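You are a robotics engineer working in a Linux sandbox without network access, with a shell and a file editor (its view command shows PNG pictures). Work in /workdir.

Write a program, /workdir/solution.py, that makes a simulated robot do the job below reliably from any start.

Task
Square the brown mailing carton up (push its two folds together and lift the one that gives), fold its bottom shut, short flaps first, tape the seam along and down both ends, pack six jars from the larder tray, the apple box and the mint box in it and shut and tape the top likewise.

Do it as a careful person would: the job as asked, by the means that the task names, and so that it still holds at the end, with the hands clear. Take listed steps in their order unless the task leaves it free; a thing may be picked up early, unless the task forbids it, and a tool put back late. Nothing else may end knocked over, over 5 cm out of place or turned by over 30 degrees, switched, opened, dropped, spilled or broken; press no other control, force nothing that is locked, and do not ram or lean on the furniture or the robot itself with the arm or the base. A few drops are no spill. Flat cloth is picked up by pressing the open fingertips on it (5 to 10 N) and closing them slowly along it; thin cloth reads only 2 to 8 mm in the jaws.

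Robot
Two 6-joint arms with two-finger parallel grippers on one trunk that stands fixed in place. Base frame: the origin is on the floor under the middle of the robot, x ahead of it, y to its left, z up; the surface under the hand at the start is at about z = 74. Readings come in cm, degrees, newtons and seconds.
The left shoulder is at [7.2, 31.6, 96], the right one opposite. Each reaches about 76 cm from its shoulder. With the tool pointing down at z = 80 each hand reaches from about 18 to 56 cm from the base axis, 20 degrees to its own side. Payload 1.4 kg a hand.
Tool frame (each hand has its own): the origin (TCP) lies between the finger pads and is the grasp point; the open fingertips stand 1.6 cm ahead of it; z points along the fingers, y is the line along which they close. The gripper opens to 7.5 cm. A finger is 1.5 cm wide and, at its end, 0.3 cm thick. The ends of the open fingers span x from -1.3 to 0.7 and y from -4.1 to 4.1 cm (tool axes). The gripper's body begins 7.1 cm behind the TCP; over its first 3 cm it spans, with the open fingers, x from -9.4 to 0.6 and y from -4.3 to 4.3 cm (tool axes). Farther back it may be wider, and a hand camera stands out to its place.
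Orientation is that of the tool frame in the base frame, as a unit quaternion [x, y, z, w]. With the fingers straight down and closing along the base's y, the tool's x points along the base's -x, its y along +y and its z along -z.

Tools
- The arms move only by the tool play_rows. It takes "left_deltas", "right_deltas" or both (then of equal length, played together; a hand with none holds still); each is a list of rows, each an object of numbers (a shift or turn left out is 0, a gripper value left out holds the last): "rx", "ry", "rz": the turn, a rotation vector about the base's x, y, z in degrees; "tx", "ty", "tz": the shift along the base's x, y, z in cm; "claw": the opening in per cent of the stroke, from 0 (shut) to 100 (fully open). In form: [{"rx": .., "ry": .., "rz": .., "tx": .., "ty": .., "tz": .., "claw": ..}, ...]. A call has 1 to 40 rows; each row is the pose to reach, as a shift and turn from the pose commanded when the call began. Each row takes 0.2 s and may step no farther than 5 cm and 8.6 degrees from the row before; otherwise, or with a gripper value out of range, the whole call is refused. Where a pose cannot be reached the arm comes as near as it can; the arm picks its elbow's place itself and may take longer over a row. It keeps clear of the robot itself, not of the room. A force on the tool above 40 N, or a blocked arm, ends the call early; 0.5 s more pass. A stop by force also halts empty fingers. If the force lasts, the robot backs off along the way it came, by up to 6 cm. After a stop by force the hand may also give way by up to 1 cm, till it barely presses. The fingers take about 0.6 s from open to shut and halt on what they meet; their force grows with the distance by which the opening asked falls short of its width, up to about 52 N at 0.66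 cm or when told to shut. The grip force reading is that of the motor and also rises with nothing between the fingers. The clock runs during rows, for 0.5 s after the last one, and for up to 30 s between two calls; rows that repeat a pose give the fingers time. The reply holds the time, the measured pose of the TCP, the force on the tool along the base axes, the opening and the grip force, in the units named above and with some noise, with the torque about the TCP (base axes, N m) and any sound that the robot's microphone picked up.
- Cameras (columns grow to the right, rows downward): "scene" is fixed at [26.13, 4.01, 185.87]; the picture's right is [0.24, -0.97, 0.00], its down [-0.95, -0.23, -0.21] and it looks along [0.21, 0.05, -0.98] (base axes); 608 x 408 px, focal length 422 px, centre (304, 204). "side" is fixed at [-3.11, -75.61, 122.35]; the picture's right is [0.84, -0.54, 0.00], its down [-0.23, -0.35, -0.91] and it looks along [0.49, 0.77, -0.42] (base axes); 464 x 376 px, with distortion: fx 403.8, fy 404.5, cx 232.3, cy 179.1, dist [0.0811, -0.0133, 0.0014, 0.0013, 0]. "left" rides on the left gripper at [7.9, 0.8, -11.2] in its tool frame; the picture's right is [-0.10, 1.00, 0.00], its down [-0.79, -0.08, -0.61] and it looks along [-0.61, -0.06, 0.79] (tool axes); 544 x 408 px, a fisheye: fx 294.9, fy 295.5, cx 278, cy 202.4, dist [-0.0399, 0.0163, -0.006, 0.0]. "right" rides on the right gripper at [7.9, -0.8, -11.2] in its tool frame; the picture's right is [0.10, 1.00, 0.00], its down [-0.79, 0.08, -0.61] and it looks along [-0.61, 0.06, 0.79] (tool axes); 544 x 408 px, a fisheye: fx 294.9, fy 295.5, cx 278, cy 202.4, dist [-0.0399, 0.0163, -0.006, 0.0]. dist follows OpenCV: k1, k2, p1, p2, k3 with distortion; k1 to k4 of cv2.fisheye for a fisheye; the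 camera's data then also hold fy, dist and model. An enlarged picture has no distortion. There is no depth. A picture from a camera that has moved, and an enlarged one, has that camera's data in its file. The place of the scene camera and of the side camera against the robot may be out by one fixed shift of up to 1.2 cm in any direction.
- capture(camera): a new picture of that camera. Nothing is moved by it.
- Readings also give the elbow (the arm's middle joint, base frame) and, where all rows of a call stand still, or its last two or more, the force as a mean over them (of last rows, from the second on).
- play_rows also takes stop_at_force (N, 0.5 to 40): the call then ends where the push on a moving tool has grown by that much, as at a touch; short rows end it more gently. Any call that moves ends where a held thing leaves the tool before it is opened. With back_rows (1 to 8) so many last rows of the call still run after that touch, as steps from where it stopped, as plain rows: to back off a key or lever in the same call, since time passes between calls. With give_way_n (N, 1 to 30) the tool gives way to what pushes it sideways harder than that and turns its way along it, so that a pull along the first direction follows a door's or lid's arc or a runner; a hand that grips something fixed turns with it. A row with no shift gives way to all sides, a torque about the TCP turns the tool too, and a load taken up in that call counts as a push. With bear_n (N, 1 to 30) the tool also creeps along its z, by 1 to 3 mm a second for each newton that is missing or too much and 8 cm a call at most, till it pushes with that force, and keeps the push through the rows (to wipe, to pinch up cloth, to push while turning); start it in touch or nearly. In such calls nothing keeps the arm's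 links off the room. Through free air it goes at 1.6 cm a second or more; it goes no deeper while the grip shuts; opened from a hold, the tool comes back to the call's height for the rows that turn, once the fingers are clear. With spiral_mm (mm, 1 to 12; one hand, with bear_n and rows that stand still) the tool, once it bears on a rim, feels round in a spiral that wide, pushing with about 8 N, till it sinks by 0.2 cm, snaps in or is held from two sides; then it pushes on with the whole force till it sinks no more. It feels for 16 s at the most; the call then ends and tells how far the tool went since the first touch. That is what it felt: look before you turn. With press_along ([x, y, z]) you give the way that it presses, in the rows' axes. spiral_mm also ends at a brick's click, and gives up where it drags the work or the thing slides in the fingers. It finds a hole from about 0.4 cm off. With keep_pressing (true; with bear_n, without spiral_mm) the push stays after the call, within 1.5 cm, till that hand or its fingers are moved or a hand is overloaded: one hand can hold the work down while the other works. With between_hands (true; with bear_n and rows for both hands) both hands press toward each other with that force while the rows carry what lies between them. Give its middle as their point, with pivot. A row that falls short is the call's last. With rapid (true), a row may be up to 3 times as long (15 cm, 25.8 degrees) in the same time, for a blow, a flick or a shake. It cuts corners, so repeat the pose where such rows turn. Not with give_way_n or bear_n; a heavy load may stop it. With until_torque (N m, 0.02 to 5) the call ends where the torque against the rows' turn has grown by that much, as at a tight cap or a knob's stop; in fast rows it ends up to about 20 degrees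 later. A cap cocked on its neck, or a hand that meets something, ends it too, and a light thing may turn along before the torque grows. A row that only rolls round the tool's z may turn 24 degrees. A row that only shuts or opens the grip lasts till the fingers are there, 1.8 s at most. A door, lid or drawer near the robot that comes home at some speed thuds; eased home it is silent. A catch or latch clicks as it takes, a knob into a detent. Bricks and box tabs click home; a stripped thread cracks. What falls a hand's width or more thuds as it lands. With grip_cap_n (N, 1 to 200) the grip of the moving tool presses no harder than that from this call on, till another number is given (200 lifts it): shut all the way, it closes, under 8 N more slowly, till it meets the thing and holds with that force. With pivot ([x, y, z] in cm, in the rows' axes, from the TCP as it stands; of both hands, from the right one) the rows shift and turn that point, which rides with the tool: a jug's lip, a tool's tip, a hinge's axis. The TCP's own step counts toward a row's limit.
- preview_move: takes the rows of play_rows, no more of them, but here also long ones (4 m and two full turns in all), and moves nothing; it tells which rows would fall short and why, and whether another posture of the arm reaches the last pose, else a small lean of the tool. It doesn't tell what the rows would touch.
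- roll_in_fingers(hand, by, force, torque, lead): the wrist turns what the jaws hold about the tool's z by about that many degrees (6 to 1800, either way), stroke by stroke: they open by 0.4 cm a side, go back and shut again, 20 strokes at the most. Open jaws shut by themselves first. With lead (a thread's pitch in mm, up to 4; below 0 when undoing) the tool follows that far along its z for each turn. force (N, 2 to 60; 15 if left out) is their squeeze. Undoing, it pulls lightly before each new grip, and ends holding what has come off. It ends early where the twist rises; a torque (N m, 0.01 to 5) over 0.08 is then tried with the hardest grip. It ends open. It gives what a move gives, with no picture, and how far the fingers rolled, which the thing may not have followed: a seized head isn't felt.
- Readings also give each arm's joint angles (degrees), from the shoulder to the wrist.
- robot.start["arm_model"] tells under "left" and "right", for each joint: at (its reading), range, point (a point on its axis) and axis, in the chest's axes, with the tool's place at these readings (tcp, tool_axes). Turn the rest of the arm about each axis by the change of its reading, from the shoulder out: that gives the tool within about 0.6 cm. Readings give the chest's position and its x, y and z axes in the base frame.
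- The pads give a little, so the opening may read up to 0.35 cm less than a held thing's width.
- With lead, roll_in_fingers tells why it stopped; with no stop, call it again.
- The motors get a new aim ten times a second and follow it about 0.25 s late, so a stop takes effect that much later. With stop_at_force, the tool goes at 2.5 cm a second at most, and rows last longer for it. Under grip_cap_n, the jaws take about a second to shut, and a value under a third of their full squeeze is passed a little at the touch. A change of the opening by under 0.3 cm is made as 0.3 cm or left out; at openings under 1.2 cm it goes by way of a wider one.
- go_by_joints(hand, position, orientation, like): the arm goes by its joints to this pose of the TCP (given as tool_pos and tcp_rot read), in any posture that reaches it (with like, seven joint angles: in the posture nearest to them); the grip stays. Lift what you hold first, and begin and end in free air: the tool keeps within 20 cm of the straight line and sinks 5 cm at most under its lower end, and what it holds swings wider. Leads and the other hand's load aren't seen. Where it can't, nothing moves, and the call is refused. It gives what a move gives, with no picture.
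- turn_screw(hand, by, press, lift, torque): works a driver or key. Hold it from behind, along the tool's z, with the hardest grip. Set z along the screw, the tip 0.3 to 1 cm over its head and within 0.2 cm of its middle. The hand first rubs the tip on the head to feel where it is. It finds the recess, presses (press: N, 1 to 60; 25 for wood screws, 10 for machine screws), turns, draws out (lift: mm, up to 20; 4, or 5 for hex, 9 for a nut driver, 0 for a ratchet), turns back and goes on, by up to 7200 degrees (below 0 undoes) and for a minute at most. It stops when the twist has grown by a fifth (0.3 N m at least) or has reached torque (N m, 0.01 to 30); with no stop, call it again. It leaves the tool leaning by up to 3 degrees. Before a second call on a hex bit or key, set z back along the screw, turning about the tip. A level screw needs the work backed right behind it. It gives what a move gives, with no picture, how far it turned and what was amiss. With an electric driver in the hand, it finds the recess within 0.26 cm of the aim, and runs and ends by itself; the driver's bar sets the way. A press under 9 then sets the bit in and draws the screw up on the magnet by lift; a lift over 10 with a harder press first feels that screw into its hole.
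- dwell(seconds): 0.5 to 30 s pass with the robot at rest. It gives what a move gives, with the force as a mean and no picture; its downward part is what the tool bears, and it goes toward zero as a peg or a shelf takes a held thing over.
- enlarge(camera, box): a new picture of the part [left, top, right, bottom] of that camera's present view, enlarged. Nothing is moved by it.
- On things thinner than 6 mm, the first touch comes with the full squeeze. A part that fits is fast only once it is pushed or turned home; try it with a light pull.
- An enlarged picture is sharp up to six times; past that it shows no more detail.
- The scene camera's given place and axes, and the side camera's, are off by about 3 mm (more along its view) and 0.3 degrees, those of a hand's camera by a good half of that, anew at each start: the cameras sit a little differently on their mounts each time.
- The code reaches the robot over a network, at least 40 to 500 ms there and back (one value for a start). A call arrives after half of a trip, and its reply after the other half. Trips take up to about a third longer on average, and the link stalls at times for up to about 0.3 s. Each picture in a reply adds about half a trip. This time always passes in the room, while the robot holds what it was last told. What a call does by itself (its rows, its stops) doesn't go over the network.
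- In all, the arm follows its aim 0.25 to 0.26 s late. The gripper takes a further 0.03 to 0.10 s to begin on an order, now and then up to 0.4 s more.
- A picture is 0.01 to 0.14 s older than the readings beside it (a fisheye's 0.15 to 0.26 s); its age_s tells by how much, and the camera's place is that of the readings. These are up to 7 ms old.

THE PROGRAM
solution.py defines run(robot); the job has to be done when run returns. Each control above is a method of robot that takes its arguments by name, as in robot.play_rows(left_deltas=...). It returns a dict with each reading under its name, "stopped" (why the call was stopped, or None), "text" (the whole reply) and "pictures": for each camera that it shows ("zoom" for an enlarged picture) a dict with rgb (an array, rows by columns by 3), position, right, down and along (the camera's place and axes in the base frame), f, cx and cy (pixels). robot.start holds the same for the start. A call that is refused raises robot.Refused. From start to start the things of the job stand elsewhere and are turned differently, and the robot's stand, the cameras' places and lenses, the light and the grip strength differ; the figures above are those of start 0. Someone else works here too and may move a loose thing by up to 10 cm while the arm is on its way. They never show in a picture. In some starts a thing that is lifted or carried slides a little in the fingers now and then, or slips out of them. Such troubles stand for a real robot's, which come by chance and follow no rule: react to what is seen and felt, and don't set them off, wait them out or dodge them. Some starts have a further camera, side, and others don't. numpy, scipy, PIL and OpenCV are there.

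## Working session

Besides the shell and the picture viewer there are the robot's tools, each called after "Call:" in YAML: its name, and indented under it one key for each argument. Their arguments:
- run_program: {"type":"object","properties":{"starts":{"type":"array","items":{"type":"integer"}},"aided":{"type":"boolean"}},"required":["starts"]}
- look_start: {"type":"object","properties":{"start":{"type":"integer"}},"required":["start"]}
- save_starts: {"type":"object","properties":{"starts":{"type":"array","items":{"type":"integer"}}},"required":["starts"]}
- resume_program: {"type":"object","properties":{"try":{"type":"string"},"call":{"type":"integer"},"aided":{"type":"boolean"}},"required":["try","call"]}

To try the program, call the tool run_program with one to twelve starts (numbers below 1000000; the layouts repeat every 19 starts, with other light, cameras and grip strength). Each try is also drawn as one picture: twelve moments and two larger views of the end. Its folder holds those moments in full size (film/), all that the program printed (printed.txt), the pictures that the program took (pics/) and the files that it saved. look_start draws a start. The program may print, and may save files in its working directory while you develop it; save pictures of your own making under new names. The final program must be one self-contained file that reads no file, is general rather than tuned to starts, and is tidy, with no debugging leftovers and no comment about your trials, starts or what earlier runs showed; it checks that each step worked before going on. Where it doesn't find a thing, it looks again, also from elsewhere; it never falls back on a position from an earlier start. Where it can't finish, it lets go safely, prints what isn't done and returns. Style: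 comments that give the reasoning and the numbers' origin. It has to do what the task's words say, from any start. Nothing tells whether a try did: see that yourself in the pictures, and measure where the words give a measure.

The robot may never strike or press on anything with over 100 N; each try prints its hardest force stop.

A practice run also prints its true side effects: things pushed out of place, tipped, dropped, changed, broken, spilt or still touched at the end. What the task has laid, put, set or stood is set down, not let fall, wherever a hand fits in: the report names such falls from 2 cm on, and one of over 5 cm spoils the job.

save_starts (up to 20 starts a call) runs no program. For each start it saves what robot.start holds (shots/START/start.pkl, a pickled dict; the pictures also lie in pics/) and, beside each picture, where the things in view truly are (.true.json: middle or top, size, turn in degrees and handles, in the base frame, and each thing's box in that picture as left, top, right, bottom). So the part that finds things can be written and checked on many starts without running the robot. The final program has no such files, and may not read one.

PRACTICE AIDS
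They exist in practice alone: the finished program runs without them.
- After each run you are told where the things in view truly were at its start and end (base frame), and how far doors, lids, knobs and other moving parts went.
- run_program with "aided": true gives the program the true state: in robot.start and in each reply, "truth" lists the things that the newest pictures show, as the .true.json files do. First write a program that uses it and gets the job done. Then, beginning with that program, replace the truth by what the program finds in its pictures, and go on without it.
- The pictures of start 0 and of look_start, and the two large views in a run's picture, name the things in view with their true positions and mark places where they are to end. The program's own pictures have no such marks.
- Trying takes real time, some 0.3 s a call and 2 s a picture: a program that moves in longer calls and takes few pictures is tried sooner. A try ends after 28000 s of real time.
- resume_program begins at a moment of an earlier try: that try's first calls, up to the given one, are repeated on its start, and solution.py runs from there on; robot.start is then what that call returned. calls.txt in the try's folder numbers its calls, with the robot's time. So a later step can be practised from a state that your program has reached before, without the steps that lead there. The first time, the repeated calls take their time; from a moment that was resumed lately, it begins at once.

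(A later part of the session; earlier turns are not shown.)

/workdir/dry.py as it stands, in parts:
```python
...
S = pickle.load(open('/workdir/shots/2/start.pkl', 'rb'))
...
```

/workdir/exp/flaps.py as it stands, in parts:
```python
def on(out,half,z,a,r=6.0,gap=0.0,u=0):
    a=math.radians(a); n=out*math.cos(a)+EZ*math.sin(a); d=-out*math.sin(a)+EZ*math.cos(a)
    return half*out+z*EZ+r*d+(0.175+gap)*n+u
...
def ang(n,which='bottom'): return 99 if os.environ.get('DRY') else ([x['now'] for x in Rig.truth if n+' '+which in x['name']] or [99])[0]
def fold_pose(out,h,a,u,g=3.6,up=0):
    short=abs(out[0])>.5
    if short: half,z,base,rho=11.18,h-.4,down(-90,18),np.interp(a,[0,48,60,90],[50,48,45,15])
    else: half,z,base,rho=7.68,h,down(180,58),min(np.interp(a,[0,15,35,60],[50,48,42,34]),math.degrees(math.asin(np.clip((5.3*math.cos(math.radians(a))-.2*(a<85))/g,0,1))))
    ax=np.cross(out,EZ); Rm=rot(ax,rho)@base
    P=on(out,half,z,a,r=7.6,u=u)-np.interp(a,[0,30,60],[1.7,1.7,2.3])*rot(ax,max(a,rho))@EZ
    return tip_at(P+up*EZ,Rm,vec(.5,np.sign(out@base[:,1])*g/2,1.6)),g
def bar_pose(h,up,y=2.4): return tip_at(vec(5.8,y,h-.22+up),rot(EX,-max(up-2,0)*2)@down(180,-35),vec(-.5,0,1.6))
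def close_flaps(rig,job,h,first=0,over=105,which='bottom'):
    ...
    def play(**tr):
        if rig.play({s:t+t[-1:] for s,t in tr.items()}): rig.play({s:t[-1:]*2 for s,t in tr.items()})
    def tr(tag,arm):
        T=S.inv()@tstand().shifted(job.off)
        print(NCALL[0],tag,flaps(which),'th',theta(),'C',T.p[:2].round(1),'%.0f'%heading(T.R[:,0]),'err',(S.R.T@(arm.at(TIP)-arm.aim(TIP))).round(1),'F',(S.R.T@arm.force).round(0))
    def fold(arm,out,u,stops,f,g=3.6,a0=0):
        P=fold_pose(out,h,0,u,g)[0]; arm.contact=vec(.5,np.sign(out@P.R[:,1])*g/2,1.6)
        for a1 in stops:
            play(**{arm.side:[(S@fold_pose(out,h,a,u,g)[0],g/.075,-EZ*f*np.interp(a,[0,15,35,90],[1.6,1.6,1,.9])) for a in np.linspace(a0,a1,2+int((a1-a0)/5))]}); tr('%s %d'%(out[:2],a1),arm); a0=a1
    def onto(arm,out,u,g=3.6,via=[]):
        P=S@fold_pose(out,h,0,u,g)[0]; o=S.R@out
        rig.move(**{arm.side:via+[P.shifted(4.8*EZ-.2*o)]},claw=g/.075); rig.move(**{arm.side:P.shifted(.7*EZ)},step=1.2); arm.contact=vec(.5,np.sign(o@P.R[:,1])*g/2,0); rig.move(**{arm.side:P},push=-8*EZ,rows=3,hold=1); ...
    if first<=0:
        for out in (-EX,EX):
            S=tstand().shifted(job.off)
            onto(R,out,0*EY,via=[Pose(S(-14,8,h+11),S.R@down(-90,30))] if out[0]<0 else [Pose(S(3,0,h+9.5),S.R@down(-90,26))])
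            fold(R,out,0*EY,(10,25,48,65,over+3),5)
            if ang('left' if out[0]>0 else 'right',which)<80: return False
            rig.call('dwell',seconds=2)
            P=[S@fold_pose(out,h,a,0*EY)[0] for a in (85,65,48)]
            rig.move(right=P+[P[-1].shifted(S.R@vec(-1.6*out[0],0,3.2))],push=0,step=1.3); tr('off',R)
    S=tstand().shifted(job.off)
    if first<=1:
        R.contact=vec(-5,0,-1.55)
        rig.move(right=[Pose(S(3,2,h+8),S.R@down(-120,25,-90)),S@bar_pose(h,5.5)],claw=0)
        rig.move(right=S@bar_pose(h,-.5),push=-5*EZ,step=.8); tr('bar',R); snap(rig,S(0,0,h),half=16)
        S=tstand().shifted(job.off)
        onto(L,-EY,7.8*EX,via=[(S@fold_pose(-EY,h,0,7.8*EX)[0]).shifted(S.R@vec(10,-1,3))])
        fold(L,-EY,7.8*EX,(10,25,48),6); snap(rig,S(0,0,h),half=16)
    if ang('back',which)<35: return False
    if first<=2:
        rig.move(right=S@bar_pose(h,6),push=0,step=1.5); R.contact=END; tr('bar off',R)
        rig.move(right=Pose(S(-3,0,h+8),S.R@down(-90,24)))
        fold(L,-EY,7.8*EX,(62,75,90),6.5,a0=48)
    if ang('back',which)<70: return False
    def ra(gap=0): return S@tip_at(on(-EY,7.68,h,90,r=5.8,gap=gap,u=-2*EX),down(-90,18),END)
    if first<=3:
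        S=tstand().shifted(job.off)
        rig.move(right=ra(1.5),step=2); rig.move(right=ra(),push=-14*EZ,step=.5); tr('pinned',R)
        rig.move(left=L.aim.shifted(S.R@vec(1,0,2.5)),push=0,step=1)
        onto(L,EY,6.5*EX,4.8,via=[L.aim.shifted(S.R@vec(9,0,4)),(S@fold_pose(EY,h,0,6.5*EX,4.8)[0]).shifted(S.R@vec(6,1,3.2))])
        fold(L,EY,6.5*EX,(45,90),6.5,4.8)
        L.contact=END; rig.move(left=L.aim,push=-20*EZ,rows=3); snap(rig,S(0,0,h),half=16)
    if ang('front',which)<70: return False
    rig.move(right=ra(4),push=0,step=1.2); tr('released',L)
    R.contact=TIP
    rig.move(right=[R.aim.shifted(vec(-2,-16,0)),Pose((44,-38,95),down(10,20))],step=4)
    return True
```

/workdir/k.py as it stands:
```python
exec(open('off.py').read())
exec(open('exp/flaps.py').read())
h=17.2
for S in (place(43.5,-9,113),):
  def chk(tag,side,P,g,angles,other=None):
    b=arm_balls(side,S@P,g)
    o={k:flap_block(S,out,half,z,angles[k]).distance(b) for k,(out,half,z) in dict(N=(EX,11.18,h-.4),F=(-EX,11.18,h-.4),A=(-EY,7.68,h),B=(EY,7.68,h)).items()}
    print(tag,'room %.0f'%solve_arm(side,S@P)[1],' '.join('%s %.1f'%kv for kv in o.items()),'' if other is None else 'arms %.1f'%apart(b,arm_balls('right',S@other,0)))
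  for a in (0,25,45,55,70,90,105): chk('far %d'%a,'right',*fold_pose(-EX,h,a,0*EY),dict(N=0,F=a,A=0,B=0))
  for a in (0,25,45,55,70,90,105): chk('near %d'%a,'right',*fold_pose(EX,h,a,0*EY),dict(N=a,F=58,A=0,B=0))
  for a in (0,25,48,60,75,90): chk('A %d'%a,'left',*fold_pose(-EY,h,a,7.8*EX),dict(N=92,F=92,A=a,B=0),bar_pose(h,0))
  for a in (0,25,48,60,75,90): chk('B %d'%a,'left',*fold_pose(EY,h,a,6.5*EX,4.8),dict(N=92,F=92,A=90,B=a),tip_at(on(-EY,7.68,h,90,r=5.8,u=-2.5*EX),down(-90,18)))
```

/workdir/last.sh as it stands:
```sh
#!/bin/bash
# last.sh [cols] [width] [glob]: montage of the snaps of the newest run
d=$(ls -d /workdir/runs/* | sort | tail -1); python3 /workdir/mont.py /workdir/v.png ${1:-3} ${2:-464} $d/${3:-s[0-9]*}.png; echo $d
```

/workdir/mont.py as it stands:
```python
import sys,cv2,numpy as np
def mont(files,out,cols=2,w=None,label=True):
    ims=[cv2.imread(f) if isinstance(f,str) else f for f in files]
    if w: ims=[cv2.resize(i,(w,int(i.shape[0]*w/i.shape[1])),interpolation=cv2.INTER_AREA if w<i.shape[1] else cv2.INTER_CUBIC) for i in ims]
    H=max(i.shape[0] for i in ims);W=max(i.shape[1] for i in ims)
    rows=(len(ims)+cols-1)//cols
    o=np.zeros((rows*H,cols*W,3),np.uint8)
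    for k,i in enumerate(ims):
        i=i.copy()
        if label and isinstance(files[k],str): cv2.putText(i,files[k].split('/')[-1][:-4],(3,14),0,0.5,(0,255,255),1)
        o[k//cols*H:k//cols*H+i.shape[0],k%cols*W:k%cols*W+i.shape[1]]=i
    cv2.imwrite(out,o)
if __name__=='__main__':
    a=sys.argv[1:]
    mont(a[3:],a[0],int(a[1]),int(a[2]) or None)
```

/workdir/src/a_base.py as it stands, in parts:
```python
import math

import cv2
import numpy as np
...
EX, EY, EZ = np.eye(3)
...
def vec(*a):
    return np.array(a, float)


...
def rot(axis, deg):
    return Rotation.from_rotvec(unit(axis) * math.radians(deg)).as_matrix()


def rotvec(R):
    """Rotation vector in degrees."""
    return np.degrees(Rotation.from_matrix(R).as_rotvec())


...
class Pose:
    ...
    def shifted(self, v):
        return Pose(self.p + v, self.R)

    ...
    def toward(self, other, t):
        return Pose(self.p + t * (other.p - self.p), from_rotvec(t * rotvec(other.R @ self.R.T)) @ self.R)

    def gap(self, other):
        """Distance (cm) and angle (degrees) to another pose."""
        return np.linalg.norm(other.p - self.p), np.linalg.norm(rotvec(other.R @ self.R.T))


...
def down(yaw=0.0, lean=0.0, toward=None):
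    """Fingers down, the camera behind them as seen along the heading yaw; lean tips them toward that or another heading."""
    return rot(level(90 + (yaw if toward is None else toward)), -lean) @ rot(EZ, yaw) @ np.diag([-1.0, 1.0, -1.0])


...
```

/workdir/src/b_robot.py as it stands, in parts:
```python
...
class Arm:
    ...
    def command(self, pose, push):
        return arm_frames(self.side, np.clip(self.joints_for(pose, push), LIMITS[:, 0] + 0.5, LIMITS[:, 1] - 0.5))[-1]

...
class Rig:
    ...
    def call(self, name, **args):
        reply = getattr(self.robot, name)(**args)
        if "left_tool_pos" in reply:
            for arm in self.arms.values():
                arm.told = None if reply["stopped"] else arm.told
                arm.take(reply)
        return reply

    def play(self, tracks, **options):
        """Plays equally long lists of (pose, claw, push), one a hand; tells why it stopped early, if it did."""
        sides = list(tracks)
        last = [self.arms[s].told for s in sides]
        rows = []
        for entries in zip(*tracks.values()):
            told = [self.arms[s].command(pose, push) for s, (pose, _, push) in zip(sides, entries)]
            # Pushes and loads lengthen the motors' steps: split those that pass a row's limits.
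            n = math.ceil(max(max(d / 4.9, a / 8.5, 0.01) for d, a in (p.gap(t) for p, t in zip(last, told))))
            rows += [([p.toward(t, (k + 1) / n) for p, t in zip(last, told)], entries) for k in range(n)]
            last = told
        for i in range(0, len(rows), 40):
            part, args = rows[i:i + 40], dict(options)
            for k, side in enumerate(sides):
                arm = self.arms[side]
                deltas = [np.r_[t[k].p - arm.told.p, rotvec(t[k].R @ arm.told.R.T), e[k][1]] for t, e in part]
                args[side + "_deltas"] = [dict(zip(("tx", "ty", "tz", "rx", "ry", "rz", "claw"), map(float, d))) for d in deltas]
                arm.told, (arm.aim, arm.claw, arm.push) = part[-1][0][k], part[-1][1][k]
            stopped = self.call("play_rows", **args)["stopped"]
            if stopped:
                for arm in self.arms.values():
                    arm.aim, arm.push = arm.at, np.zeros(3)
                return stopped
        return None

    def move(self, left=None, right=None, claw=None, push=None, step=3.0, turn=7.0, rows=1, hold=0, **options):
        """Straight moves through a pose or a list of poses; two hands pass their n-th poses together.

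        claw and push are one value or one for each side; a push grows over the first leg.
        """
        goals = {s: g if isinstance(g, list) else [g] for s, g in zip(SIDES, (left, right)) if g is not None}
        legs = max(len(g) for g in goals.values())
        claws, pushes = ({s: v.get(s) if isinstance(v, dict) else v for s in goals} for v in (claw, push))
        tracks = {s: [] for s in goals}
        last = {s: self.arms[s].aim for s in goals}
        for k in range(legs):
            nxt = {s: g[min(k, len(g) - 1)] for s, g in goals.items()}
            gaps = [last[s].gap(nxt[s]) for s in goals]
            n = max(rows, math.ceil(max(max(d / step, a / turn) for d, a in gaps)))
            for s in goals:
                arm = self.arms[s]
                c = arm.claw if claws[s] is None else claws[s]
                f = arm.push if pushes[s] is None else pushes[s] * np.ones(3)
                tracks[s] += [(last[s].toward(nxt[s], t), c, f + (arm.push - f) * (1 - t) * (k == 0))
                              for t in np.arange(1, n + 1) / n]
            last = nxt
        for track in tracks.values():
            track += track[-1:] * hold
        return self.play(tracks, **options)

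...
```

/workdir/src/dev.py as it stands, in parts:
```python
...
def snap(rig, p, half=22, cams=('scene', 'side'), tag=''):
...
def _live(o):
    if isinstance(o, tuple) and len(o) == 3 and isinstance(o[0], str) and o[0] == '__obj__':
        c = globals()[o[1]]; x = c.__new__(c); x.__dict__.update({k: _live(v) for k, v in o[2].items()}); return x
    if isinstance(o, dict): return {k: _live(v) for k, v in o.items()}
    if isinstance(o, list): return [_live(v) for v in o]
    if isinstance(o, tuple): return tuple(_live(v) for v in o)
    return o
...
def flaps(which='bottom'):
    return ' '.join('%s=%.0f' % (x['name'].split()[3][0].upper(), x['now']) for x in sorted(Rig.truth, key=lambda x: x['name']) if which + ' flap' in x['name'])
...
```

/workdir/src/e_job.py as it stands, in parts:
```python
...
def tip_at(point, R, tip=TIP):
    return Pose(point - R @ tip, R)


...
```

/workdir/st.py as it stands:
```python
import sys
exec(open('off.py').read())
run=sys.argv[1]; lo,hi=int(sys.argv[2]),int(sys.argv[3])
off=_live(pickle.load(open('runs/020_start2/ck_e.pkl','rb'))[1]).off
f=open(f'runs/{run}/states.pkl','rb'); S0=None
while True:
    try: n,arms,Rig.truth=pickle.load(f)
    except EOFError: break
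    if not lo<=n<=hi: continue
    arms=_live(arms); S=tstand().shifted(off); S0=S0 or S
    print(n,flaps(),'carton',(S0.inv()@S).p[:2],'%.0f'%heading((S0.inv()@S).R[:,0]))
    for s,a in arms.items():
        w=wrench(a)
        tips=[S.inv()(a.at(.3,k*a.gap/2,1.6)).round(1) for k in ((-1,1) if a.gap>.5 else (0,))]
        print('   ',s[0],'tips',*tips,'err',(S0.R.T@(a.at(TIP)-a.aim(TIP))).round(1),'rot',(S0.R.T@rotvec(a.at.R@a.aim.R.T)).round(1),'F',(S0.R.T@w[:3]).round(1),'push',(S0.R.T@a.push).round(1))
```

```bash
cd /workdir && cat off.py && python3 - <<'E'
s=open('exp/flaps.py').read()
a=s.index("def fold_pose"); b=s.index("def bar_pose")
s=s[:a]+'''def fold_pose(out,h,a,u,g=3.4,up=0,wide=0):
    short=abs(out[0])>.5
    g=wide+(np.interp(a,[0,10,20,30,40,50,55,62],[3.1,2.25,1.65,1.2,.8,.8,1.6,g]))
    if short: half,z,base,rho=11.18,h-.4,down(-90,18),np.interp(a,[0,52,62,90],[50,50,44,15])
    else: half,z,base,rho=7.68,h,down(180,58),min(np.interp(a,[0,50,62],[50,50,36]),math.degrees(math.asin(np.clip((5.5*math.cos(math.radians(a))-.2*(a<85))/g,0,1))))
    ax=np.cross(out,EZ); Rm=rot(ax,rho)@base
    P=on(out,half,z,a,r=7.6,u=u)-np.interp(a,[0,40,60],[1.9,1.9,2.1])*rot(ax,max(a,rho))@EZ
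    return tip_at(P+up*EZ,Rm,vec(.5,np.sign(out@base[:,1])*g/2,1.6)),g
'''+s[b:]
a=s.index("    def fold(arm"); b=s.index("    if first<=0")
s=s[:a]+'''    def fold(arm,out,u,stops,f,g=3.4,a0=0):
        P=fold_pose(out,h,0,u,g)[0]; arm.contact=vec(.5,np.sign(out@P.R[:,1])*1.0,.5)
        for a1 in stops:
            rows=[]; c=arm.claw*.075
            for a in np.linspace(a0,a1,1+math.ceil((a1-a0)/5)):
                P,w=fold_pose(out,h,a,u,g); rows.append((S@P,c/.075,-EZ*f*np.interp(a,[0,15,35,90],[1.3,1.3,1,.9])))
                if abs(w-c)>.33: c=w
            rows.append((rows[-1][0],c/.075,rows[-1][2]))
            play(**{arm.side:rows}); tr('%s %d g%.2f'%(out[:2],a1,arm.gap),arm); a0=a1
    def onto(arm,out,u,g=3.4,via=[]):
        P=S@fold_pose(out,h,0,u,wide=1.4)[0]; o=S.R@out
        rig.move(**{arm.side:via+[P.shifted(5.6*EZ)]},claw=4.5/.075); rig.move(**{arm.side:P.shifted(.7*EZ)},step=1.2); arm.contact=vec(.5,np.sign(o@P.R[:,1])*1.5,0)
        if arm is R: snap(rig,S(*(out*11.2+EZ*24)),half=7)
        rig.move(**{arm.side:S@fold_pose(out,h,0,u)[0]},claw=3.1/.075,push=-6*EZ,rows=3,hold=1); tr('on',arm)
'''+s[b:]
s=s.replace("(10,25,48,65,over+3)","(20,50,70,over+3)").replace("(10,25,48),6","(20,50),6").replace("(62,75,90),6.5,a0=48","(62,75,90),6.5,a0=50").replace("(45,90),6.5,4.8","(20,50,90),6.5,4.8")
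s=s.replace("P=[S@fold_pose(out,h,a,0*EY)[0] for a in (85,65,48)]","P=[S@fold_pose(out,h,a,0*EY)[0] for a in (85,65)]+[S@fold_pose(out,h,50,0*EY,wide=2.6)[0]]")
open('exp/flaps.py','w').write(s)
s=open('k.py').read().replace("(0,25,45,55,70,90,105)","(0,25,45,52,57,62,70,90,105)").replace("(0,25,48,60,75,90)","(0,25,50,56,62,75,90)"); open('k.py','w').write(s)
E
python3 k.py; cat exp/flaps.py exp/e41_.py > exp/e41.py && ./build.sh exp/e41.py && python3 dry.py
```

```text
import glob,pickle
for f in sorted(glob.glob('/workdir/src/[a-z]_*.py'))+['/workdir/src/dev.py']: exec(open(f).read())
np.set_printoptions(precision=2, suppress=True, linewidth=200)
def mkview(d):
    v=View.__new__(View); v.__dict__.update(d); v.pose=Pose(*d['pose']); return v
def save(name, v):
    cv2.imwrite(name, cv2.cvtColor(v.rgb if isinstance(v, View) else v, cv2.COLOR_RGB2BGR))
def loadpic(path):
    import json
    d=json.load(open(path+'.json')); d['rgb']=cv2.cvtColor(cv2.imread(path+'.png'),cv2.COLOR_BGR2RGB); return View(d)
def ortho(v,z,x0,x1,y0,y1,res):
    X,Y=np.meshgrid(np.arange(x1,x0,-res),np.arange(y1,y0,-res),indexing='ij')
    P=np.stack([X,Y,np.full_like(X,z)],-1)
    px=v.pixel(P).astype(np.float32)
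    ok=(((P-v.pose.p)@v.pose.R)[...,2]>1)&(px[...,0]>=0)&(px[...,1]>=0)&(px[...,0]<v.rgb.shape[1]-1)&(px[...,1]<v.rgb.shape[0]-1)
    return cv2.remap(v.rgb,px[...,0],px[...,1],cv2.INTER_LINEAR)*ok[...,None].astype(np.uint8),ok
def mkbench(d):
    b=BenchMap.__new__(BenchMap); b.__dict__.update(d); b.pose=Pose(*d['pose']); b.points=grid(Pose((0,0,TABLE)),b.XS,b.YS,b.RES); return b
def benches():
    import json
    for f in sorted(glob.glob('/workdir/runs/005*/data.pkl'))+sorted(glob.glob('/workdir/runs/004*/data.pkl')):
        s=int(f.split('start')[1].split('/')[0]); D=pickle.load(open(f,'rb'))
        b=mkbench(D['map']) if 'map' in D else BenchMap([mkview(t) for t in D['tiles']])
        yield s,b,json.load(open(f'/workdir/shots/{s%19}/pics/000_scene.true.json'))['things']
far 0 room 36 N 8.8 F 0.0 A 1.0 B 2.9 
far 25 room 30 N 7.3 F -0.1 A 1.5 B 2.9 
far 45 room 28 N 5.3 F -0.2 A 0.8 B 2.1 
far 52 room 29 N 4.3 F -0.2 A 0.4 B 1.7 
far 57 room 29 N 4.3 F -0.2 A 0.4 B 1.4 
far 62 room 30 N 4.2 F -0.1 A 0.4 B 1.0 
far 70 room 31 N 5.4 F -0.1 A 0.4 B 1.5 
far 90 room 36 N 8.4 F -0.2 A 0.5 B 1.7 
far 105 room 39 N 8.2 F -0.2 A 0.4 B 0.7 
near 0 room 43 N 0.0 F 7.2 A 1.0 B 2.9 
near 25 room 41 N -0.1 F 5.5 A 1.5 B 2.9 
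near 45 room 40 N -0.2 F 3.3 A 0.8 B 2.1 
near 52 room 39 N -0.2 F 2.3 A 0.4 B 1.7 
near 57 room 42 N -0.2 F 1.8 A 0.4 B 1.4 
near 62 room 45 N -0.1 F 1.2 A 0.4 B 1.0 
near 70 room 44 N -0.1 F 1.9 A 0.4 B 1.5 
near 90 room 40 N -0.2 F 3.5 A 0.5 B 1.7 
near 105 room 43 N -0.2 F 3.1 A 0.4 B 0.7 
A 0 room 47 N 4.0 F 12.0 A -0.0 B 4.3 arms 1.9
A 25 room 44 N 4.7 F 12.2 A -0.1 B 2.6 arms 0.8
A 50 room 40 N 3.1 F 11.6 A -0.2 B 0.3 arms 2.4
A 56 room 41 N 2.0 F 11.3 A -0.2 B 0.6 arms 1.9
A 62 room 43 N 0.8 F 11.1 A -0.2 B 0.0 arms 1.6
A 75 room 47 N 0.5 F 11.1 A -0.2 B 1.5 arms 1.4
A 90 room 55 N 0.3 F 11.1 A -0.2 B 4.1 arms 1.2
B 0 room 33 N 4.1 F 10.8 A 5.5 B -0.0 arms 5.2
B 25 room 31 N 4.7 F 11.1 A 5.5 B -0.1 arms 5.2
B 50 room 29 N 3.2 F 10.4 A 3.5 B -0.2 arms 5.2
B 56 room 33 N 1.9 F 10.0 A 2.1 B -0.2 arms 5.3
B 62 room 40 N 0.5 F 9.8 A -0.1 B -0.2 arms 5.3
B 75 room 51 N 0.5 F 9.8 A -0.1 B -0.2 arms 5.2
B 90 room 57 N 0.3 F 9.8 A -0.2 B -0.2 arms 5.2

dry time 122
```

Call:
resume_program:
  try: "041_start2"
  call: 86
  aided: true

```text
start 2: the program ran to its end; ended at 261 s after 42 calls; force stops 0; side effects: pc carton back is still touched; pc carton left bottom is still touched; pc carton back bottom is still touched; picture: runs/047_start2/film.png
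truly, at the start (base frame, cm): brown mailing carton middle [42.4, 0.3, 74.2], turned -110.0 degrees; jar middle [57.4, 30.7, 77.7], turned -90.0 degrees; brown mailing carton inside top [38.4, 1.7, 81.8], turned -110.0 degrees; jar middle [57.4, 22.3, 77.7], turned -81.0 degrees; jar middle [49.5, 30.7, 77.7], turned -81.0 degrees; jar middle [49.5, 22.3, 77.7], turned -99.0 degrees; jar middle [41.6, 30.7, 77.7], turned -99.0 degrees; jar middle [41.6, 22.3, 77.7], turned -90.0 degrees; apple box middle [43.8, -51.8, 77.6], turned -102.0 degrees; mint box middle [56.1, -49.3, 77.6], turned -58.0 degrees; brown mailing carton back bottom flap middle [29.1, -10.8, 75.1], turned to 0.0 degrees (shut 90.0, open 0.0); brown mailing carton back wall middle [37.1, -13.8, 75.1], turned to 178.0 degrees (shut 90.0, open 0.0); brown mailing carton right bottom flap middle [28.2, -14.2, 74.4], turned to -0.0 degrees (shut 90.0, open 0.0); brown mailing carton right wall middle [35.9, -17.1, 74.4], turned to 2.0 degrees (shut 90.0, open 0.0); brown mailing carton back top flap middle [45.2, -16.8, 75.1], turned to 0.0 degrees (shut 90.0, open 0.0); brown mailing carton right top flap middle [43.6, -19.9, 74.4], turned to -0.0 degrees (shut 90.0, open 0.0)
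truly, at the end (base frame, cm): brown mailing carton middle [33.6, -14.4, 86.4], turned -62.0 degrees; jar middle [57.4, 30.7, 77.7], turned -90.0 degrees; brown mailing carton inside top [40.3, -10.8, 90.6], turned -62.0 degrees; jar middle [57.4, 22.3, 77.7], turned -81.0 degrees; jar middle [49.5, 30.7, 77.7], turned -81.0 degrees; jar middle [49.5, 22.3, 77.7], turned -99.0 degrees; jar middle [41.6, 30.7, 77.7], turned -99.0 degrees; jar middle [41.6, 22.3, 77.7], turned -90.0 degrees; apple box middle [43.8, -51.8, 77.6], turned -102.0 degrees; mint box middle [56.1, -49.3, 77.6], turned -58.0 degrees; brown mailing carton back bottom flap middle [45.9, -8.5, 94.6], turned to 26.8 degrees (shut 90.0, open 0.0); brown mailing carton left bottom flap middle [36.9, -4.6, 90.8], turned to 89.4 degrees (shut 90.0, open 0.0); brown mailing carton left wall middle [35.2, -1.2, 86.4], turned to 87.5 degrees (shut 90.0, open 0.0); brown mailing carton right bottom flap middle [44.1, -17.5, 90.9], turned to 88.1 degrees (shut 90.0, open 0.0); brown mailing carton back wall middle [47.4, -7.7, 86.4], turned to 92.5 degrees (shut 90.0, open 0.0); brown mailing carton front bottom flap middle [33.6, -14.4, 95.0], turned to 0.2 degrees (shut 90.0, open 0.0)
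truly, parts that move: brown mailing carton back bottom flap turns from 90 (shut) to 0 (open) degrees: 0 at the start, 0 to 47.7 on the way, 26.8 at the end; brown mailing carton back wall turns from 90 (shut) to 0 (open) degrees: 178 at the start, 91.6 to 178 on the way, 92.5 at the end; brown mailing carton right bottom flap turns from 90 (shut) to 0 (open) degrees: -0 at the start, -0 to 110.7 on the way, 88.1 at the end; brown mailing carton right wall turns from 90 (shut) to 0 (open) degrees: 2 at the start, 2 to 88.4 on the way, 88.1 at the end; brown mailing carton back top flap turns from 90 (shut) to 0 (open) degrees: 0 at the start, 0 to 0 on the way, 0 at the end; brown mailing carton right top flap turns from 90 (shut) to 0 (open) degrees: -0 at the start, -0 to -0 on the way, -0 at the end; brown mailing carton front bottom flap turns from 90 (shut) to 0 (open) degrees: 0.6 at the start, 0.2 to 0.6 on the way, 0.2 at the end; brown mailing carton front top flap turns from 90 (shut) to 0 (open) degrees: 1.4 at the start, 1.4 to 1.4 on the way, 1.4 at the end
 [1. 1. 6.]
94 [-1. -0.] 70 g3.47 B=0 F=1 L=0 R=69 th 88.1 C [0.8 0. ] -0 err [-0.1 -0.1 -0.1] F [ 2. -2.  5.]
95 [-1. -0.] 108 g3.43 B=0 F=1 R=110 th 88.1 C [0.8 0. ] -0 err [-0.2 -0.1  0. ] F [1. 0. 4.]
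97 off B=0 F=1 L=0 R=63 th 88.1 C [0.8 0. ] -0 err [-0.1  0.1 -0.1] F [-2.  3. -1.]
[101] T : C [35.5, -11.1, 86.4] yaw -67 tilt 90; backB=0; backW=92; frontB=1; leftB=0; leftW=88; rightB=63
102 on B=0 F=1 L=5 th 88.1 C [0. 0.] -0 err [-0.5  0.1 -0.8] F [ 1. -3.  5.]
  [103] play_rows STOPPED: stopped in row 5 (right hand): the held thing left the tool; the commanded pose is now the
  [104] play_rows STOPPED: stopped in row 2 (right hand): the held thing left the tool; the commanded pose is now the
104 [1. 0.] 20 g1.53 B=0 F=1 L=24 R=63 th 87.2 C [-0.2 -0. ] -0 err [0. 0. 0.] F [1. 0. 1.]
105 [1. 0.] 50 g0.88 B=0 F=1 L=45 R=63 th 87.3 C [-1. -0.] -0 err [-0.2  0.2 -0.6] F [2. 1. 3.]
106 [1. 0.] 70 g3.47 B=0 F=1 L=55 R=63 th 87.3 C [-1.  -0.1] -0 err [0.4 0.2 0.1] F [1. 0. 6.]
107 [1. 0.] 108 g3.43 B=0 F=0 L=116 R=63 th 87.4 C [-1.1 -0.2] -0 err [ 0.   0.1 -0.1] F [-0.  0.  5.]
109 off B=0 F=0 L=59 R=63 th 87.4 C [-1.  -0.2] -1 err [-0.1  0.  -0.4] F [1. 1. 0.]
111 bar B=0 F=0 L=100 R=93 th 87.4 C [0. 0.] 0 err [-0.4  0.1 -0.4] F [1. 2. 4.]
[113] T : C [36.0, -11.8, 86.4] yaw -68 tilt 90; backB=0; backW=93; frontB=0; leftB=100; leftW=87; rightB=93
116 on B=3 F=0 L=101 R=93 th 87.4 C [0.  0.1] 0 err [ 0.4  0.1 -0.8] F [2. 1. 7.]
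117 [-0. -1.] 20 g1.67 B=20 F=0 L=101 R=93 th 87.5 C [ 0.1 -0. ] 1 err [ 0.4 -0.  -0.8] F [ 2.  0. 10.]
  [118] play_rows STOPPED: stopped in row 5 (left hand): the held thing left the tool; the commanded pose is now the 
  [119] play_rows STOPPED: stopped in row 3 (left hand): the held thing left the tool; the commanded pose is now the 
119 [-0. -1.] 50 g0.82 B=41 F=0 L=99 R=93 th 87.4 C [0.1 0.3] 2 err [0. 0. 0.] F [ 0. -1.  1.]
[121] T : C [35.8, -11.9, 86.4] yaw -66 tilt 90; backB=41; backW=93; frontB=0; leftB=98; leftW=87; rightB=93
122 bar off B=41 F=0 L=83 R=88 th 87.4 C [0.1 0.3] 2 err [-0.1  0.  -0.3] F [-1. -3.  1.]
124 [-0. -1.] 62 g3.50 B=47 F=0 L=84 R=89 th 87.4 C [0.1 0.8] 2 err [ 0.2 -0.6 -0.6] F [ 2. -2.  8.]
125 [-0. -1.] 75 g3.50 B=48 F=0 L=84 R=89 th 87.4 C [0.1 1. ] 2 err [-0.  -1.4 -0. ] F [ 2. -3. 10.]
126 [-0. -1.] 90 g3.54 B=27 F=0 L=89 R=88 th 87.5 C [-0.7  3.4] 6 err [-0.3 -0.9 -0.7] F [-1. -4.  8.]
[128] T : C [33.6, -14.4, 86.4] yaw -62 tilt 90; backB=27; backW=92; frontB=0; leftB=89; leftW=88; rightB=88
```

```bash
cd /workdir && head -12 runs/047_start2/printed.txt; python3 st.py 047_start2 113 127 | grep -v '^    r'; ./last.sh 2 640
```

```text
[90] T : C [35.9, -11.8, 86.4] yaw -67 tilt 90; backB=0; backW=92; frontB=1; rightB=-0; rightT=-0; rightW=88
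91 on B=0 F=1 R=4 th 88.4 C [0. 0.] -0 err [ 0.2 -0.2 -0.2] F [-2.  2.  6.]
92 [-1. -0.] 20 g1.70 B=0 F=1 R=18 th 87.6 C [0.8 0. ] -0 err [ 0.1 -0.2 -0.1] F [-0.  1.  7.]
93 [-1. -0.] 50 g0.85 B=0 F=1 L=0 R=49 th 87.6 C [0.8 0. ] -0 err [ 0.1 -0.3 -0.1] F [1. 1. 6.]
94 [-1. -0.] 70 g3.47 B=0 F=1 L=0 R=69 th 88.1 C [0.8 0. ] -0 err [-0.1 -0.1 -0.1] F [ 2. -2.  5.]
95 [-1. -0.] 108 g3.43 B=0 F=1 R=110 th 88.1 C [0.8 0. ] -0 err [-0.2 -0.1  0. ] F [1. 0. 4.]
97 off B=0 F=1 L=0 R=63 th 88.1 C [0.8 0. ] -0 err [-0.1  0.1 -0.1] F [-2.  3. -1.]
[101] T : C [35.5, -11.1, 86.4] yaw -67 tilt 90; backB=0; backW=92; frontB=1; leftB=0; leftW=88; rightB=63
102 on B=0 F=1 L=5 th 88.1 C [0. 0.] -0 err [-0.5  0.1 -0.8] F [ 1. -3.  5.]
  [103] play_rows STOPPED: stopped in row 5 (right hand): the held thing left the tool; the commanded pose is now the
  [104] play_rows STOPPED: stopped in row 2 (right hand): the held thing left the tool; the commanded pose is now the
104 [1. 0.] 20 g1.53 B=0 F=1 L=24 R=63 th 87.2 C [-0.2 -0. ] -0 err [0. 0. 0.] F [1. 0. 1.]
113 B=0 F=0 L=100 R=93 carton [0. 0.] 0
    l tips [54.2  3.6 24.4] [57.6  2.2 24.4] err [0. 0. 0.] rot [0. 0. 0.] F [0. 0. 0.] push [0. 0. 0.]
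114 B=0 F=0 L=100 R=93 carton [0. 0.] 0
    l tips [ 7.7 -6.4 25.8] [ 7.7 -9.3 29.3] err [ 0.1 -0.1  0. ] rot [-0.1  0.1  0. ] F [ 2.7 -0.7 -1.6] push [0. 0. 0.]
115 B=0 F=0 L=101 R=93 carton [0. 0.] 0
    l tips [ 7.8 -6.3 21.1] [ 7.7 -9.2 24.5] err [ 0.1 -0.1  0.1] rot [-0.1 -0.2  0. ] F [ 0.9 -0.8  4.3] push [0. 0. 0.]
116 B=3 F=0 L=101 R=93 carton [0.04 0.09] 0
    l tips [ 8.1 -7.1 20.5] [ 8.  -9.2 22.9] err [ 0.4  0.1 -0.8] rot [ 1.3 -1.3  0.2] F [ 2.2 -1.4  5.3] push [ 0.  0. -6.]
117 B=20 F=0 L=101 R=93 carton [ 0.09 -0.04] 1
    l tips [ 7.9 -5.6 21.2] [ 7.9 -6.7 22.5] err [ 0.4 -0.  -0.8] rot [ 1.9 -1.1  0.6] F [-2.7 -6.1  8.9] push [ 0.   0.  -7.4]
118 B=30 F=0 L=100 R=94 carton [0.17 0.15] 1
    l tips [ 7.9 -4.6 21.1] [ 7.9 -5.3 22. ] err [ 0.4 -1.6  0.8] rot [ 0.3 -0.4  1.6] F [0. 0. 0.] push [ 0.   0.  -5.8]
119 B=41 F=0 L=99 R=93 carton [0.11 0.28] 2
    l tips [ 7.8 -3.9 20.4] [ 7.8 -4.5 21.1] err [ 0.4 -0.5 -0. ] rot [-0.5  0.1  1.5] F [0. 0. 0.] push [ 0.   0.  -5.8]
120 B=41 F=0 L=98 R=93 carton [0.11 0.28] 2
    l tips [ 7.8 -3.9 20.4] [ 7.8 -4.5 21.1] err [0. 0. 0.] rot [0. 0. 0.] F [0. 0. 0.] push [0. 0. 0.]
121 B=41 F=0 L=98 R=93 carton [0.11 0.28] 2
    l tips [ 7.8 -3.9 20.4] [ 7.8 -4.5 21.1] err [0. 0. 0.] rot [0. 0. 0.] F [0. 0. 0.] push [0. 0. 0.]
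122 B=41 F=0 L=83 R=88 carton [0.11 0.28] 2
    l tips [ 7.8 -3.9 20.4] [ 7.8 -4.4 21.1] err [-0.  0.  0.] rot [-0.  0. -0.] F [-0.3  0.8  0. ] push [0. 0. 0.]
123 B=41 F=0 L=83 R=88 carton [0.15 0.37] 2
    l tips [ 7.7 -4.  20.4] [ 7.7 -4.5 21.1] err [-0.1  0.1  0. ] rot [-0.1 -0.  -0.2] F [-0.8  0.8 -0.3] push [0. 0. 0.]
124 B=47 F=0 L=84 R=89 carton [0.11 0.82] 2
    l tips [ 7.7 -1.8 17.4] [ 7.6 -4.6 19.5] err [ 0.2 -0.6 -0.6] rot [-1.4 -1.4  0.5] F [-17.2 -12.6  -6.7] push [ 0.   0.  -6.2]
125 B=48 F=0 L=84 R=89 carton [0.1  1.04] 2
    l tips [ 7.5 -1.9 17.6] [ 7.4 -5.1 19.1] err [-0.  -1.4 -0. ] rot [-3.6  0.3  0.7] F [ -7.2 -14.3  -9.8] push [ 0.  0. -6.]
126 B=27 F=0 L=89 R=88 carton [-0.68  3.4 ] 6
    l tips [ 7.8 -3.8 16.7] [ 7.3 -7.3 16.9] err [-0.3 -0.9 -0.7] rot [-2.2  0.8 -0.9] F [-13.3 -19.8 -16. ] push [ 0.   0.  -5.9]
127 B=27 F=0 L=89 R=88 carton [-0.68  3.4 ] 6
    l tips [ 7.8 -3.8 16.7] [ 7.3 -7.3 16.9] err [-0.3 -0.9 -0.7] rot [-2.2  0.8 -0.9] F [-13.3 -19.8 -16. ] push [ 0.   0.  -5.9]
/workdir/runs/047_start2
```

View /workdir/v.png

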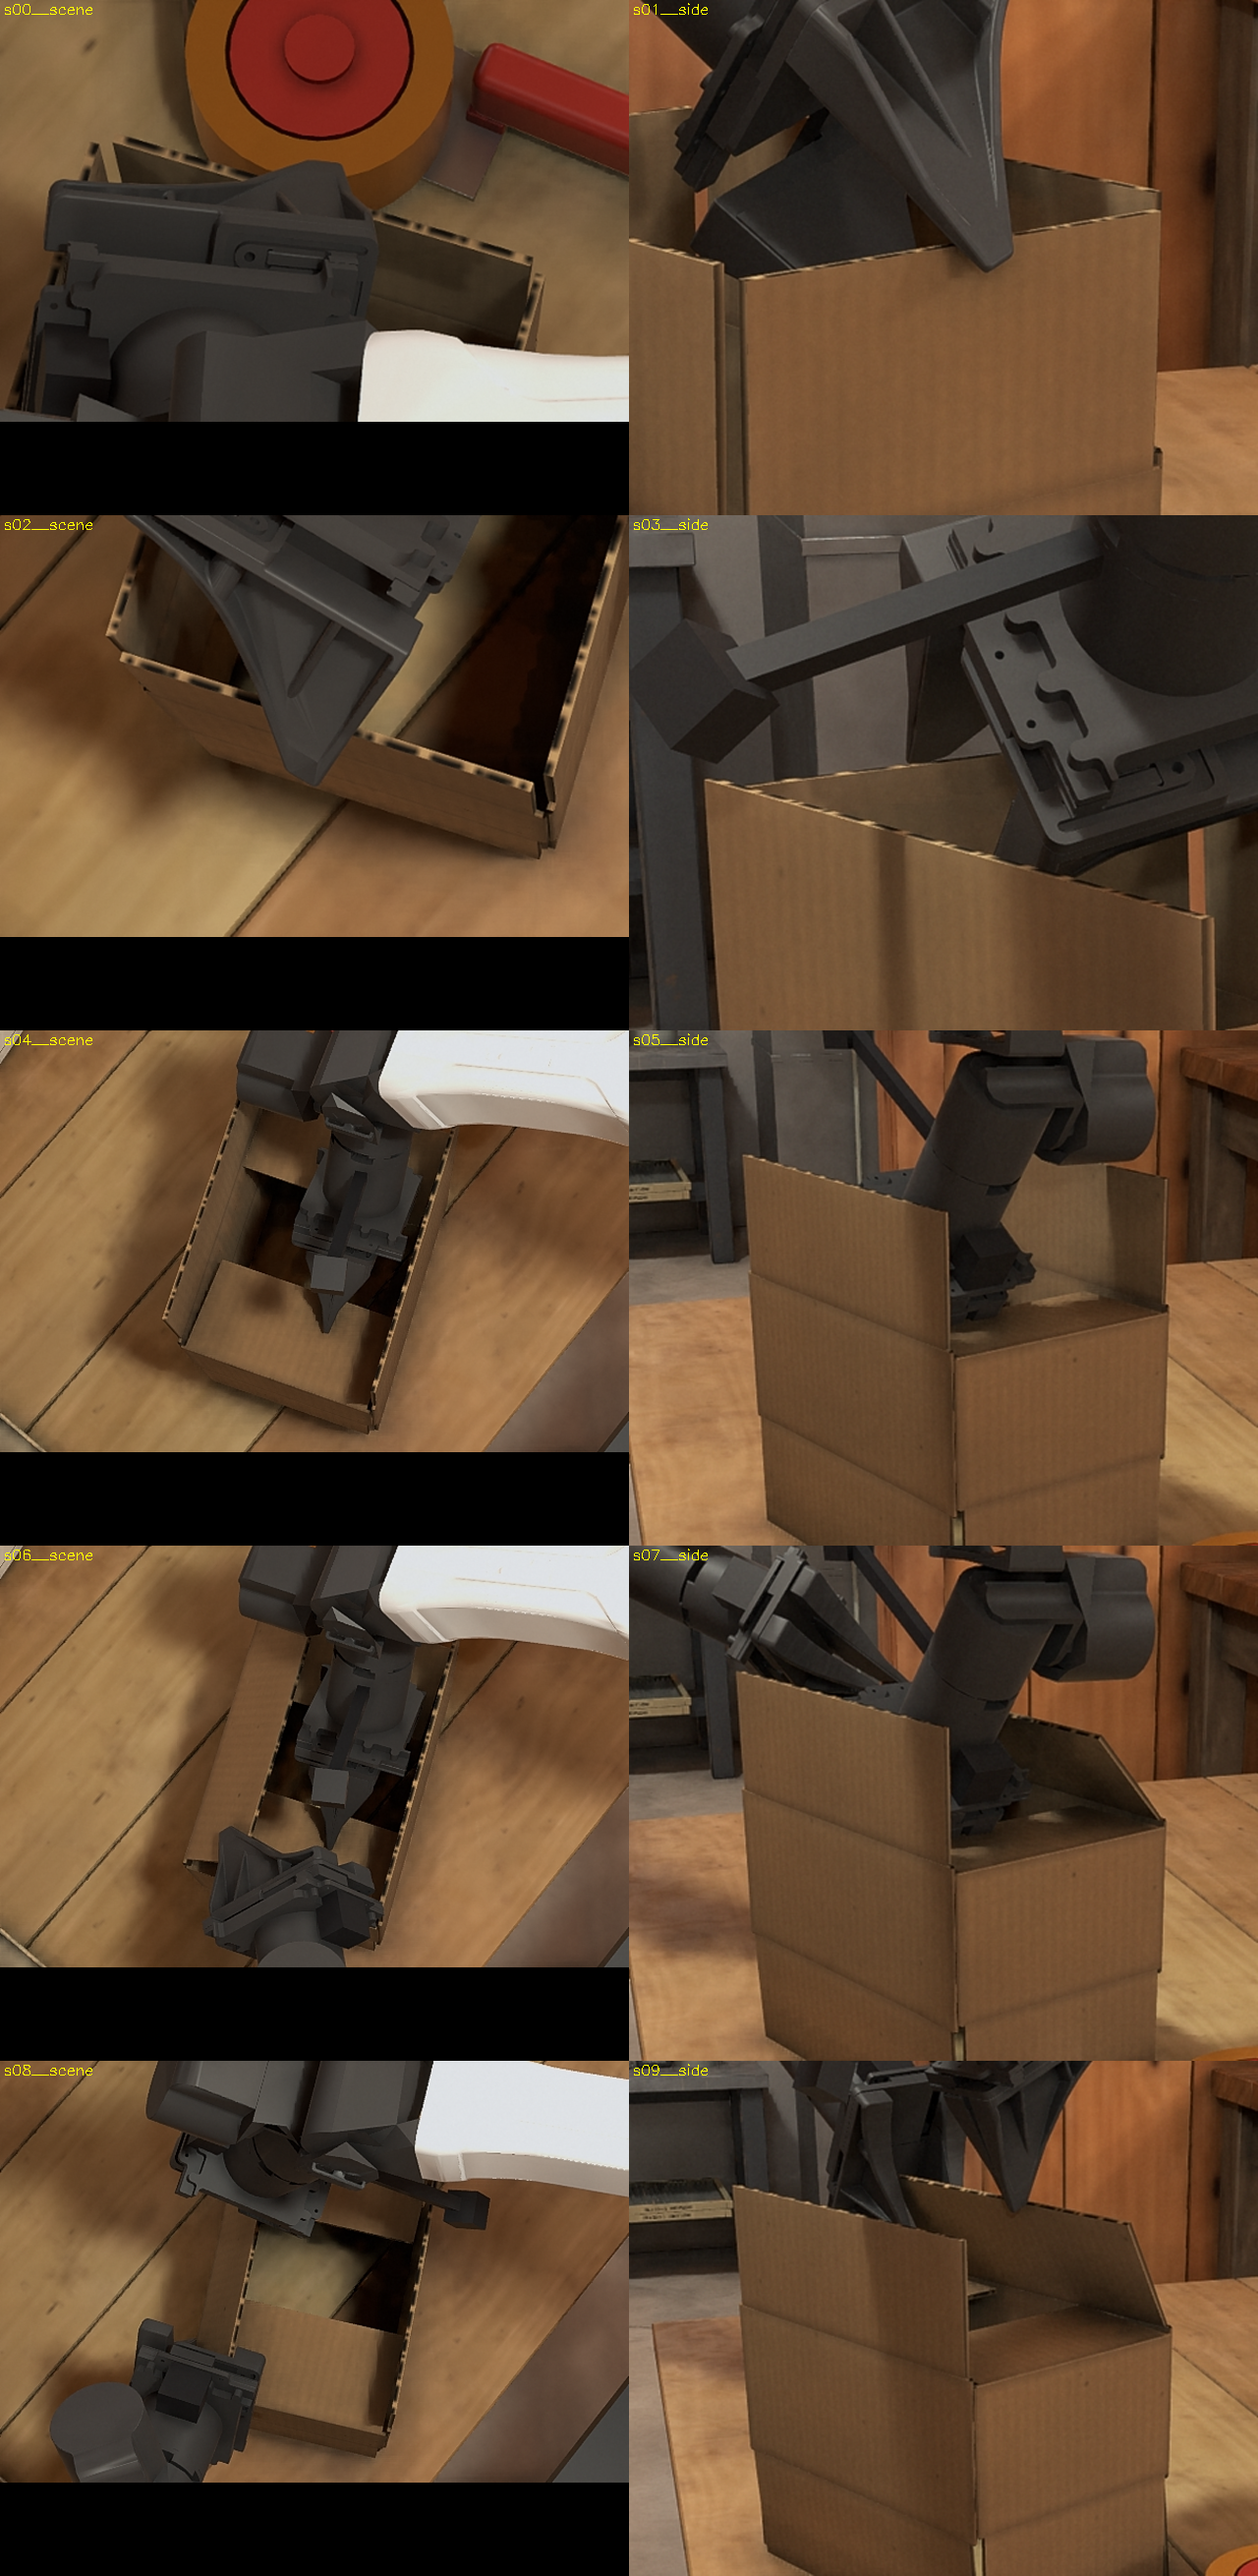

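```bash
cd /workdir && python3 - <<'E'
s=open('src/b_robot.py').read()
a=s.index("    def play(self"); b=s.index("    def move(self")
s=s[:a]+'''    def play(self, tracks, slides=False, **options):
        """Plays equally long lists of (pose, claw, push), one a hand; tells why it stopped early, if it did.

        A flap that slides between the fingers is reported as a lost thing; with slides, the rows then go on.
        """
        sides = list(tracks)
        todo = list(zip(*tracks.values()))
        while todo:
            last, rows = [self.arms[s].told for s in sides], []
            for i, entries in enumerate(todo):
                told = [self.arms[s].command(pose, push) for s, (pose, _, push) in zip(sides, entries)]
                # Pushes and loads lengthen the motors' steps: split those that pass a row's limits.
                n = math.ceil(max(max(d / 4.9, a / 8.5, 0.01) for d, a in (p.gap(t) for p, t in zip(last, told))))
                if rows and len(rows) + n > 40:
                    break
                rows += [([p.toward(t, (k + 1) / n) for p, t in zip(last, told)], i) for k in range(n)]
                last = told
            args, done = dict(options), rows[-1][1]
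            for k, side in enumerate(sides):
                arm = self.arms[side]
                deltas = [np.r_[t[k].p - arm.told.p, rotvec(t[k].R @ arm.told.R.T), todo[i][k][1]] for t, i in rows]
                args[side + "_deltas"] = [dict(zip(("tx", "ty", "tz", "rx", "ry", "rz", "claw"), map(float, d))) for d in deltas]
                arm.told, (arm.aim, arm.claw, arm.push) = last[k], todo[done][k]
            stopped = self.call("play_rows", keep=sides, **args)["stopped"]
            if stopped and slides and "left the tool" in stopped:
                row = re.search(r"row (\\d+)", stopped)
                done = rows[min(int(row.group(1)), len(rows)) - 1][1] if row else 0
                todo = todo[done + 1:] or (todo[-1:] if len(todo) > 1 else [])
            elif stopped:
                for side in sides:
                    self.arms[side].aim, self.arms[side].push = self.arms[side].at, np.zeros(3)
                return stopped
            else:
                todo = todo[done + 1:]
        return None

'''+s[b:]
s=s.replace('self.call("play_rows", keep=sides, **args)','self.call("play_rows", **args)')
open('src/b_robot.py','w').write(s)
s=open('src/a_base.py').read().replace("import math\n","import math\nimport re\n",1); open('src/a_base.py','w').write(s)
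E
grep -n "left the tool" runs/047_start2/calls.txt | head -3 | cut -c1-400; ls runs/047_start2; python3 - <<'E'
exec(open('/workdir/off.py').read())
f=open('/workdir/runs/047_start2/states.pkl','rb')
while True:
    try: n,arms,T=pickle.load(f)
    except EOFError: break
    if 116<=n<=122:
        a=_live(arms)['right']; print(n,a.read.p,a.told.p,a.force)
E
```

```text
calls.txt
film
film.png
pics
printed.txt
s00__scene.png
s01__side.png
s02__scene.png
s03__side.png
s04__scene.png
s05__side.png
s06__scene.png
s07__side.png
s08__scene.png
s09__side.png
solution.py
states.pkl
116 [38.55 -4.83 91.93] [38.64 -4.95 91.51] [-0.9 -0.4  3.8]
117 [38.53 -4.84 91.91] [38.64 -4.95 91.51] [-0.1  0.   3.9]
118 [38.3  -4.85 92.12] [38.3  -4.85 92.12] [-0.2 -1.2  2.1]
119 [38.21 -4.81 92.23] [38.21 -4.81 92.23] [-0.5 -0.3  1.4]
120 [38.21 -4.81 92.23] [38.21 -4.81 92.23] [-0.5 -0.3  1.4]
121 [38.21 -4.81 92.23] [38.21 -4.81 92.23] [-0.5 -0.3  1.4]
122 [38.39 -4.58 98.9 ] [38.33 -4.55 99.12] [2.9 0.6 1.2]
```

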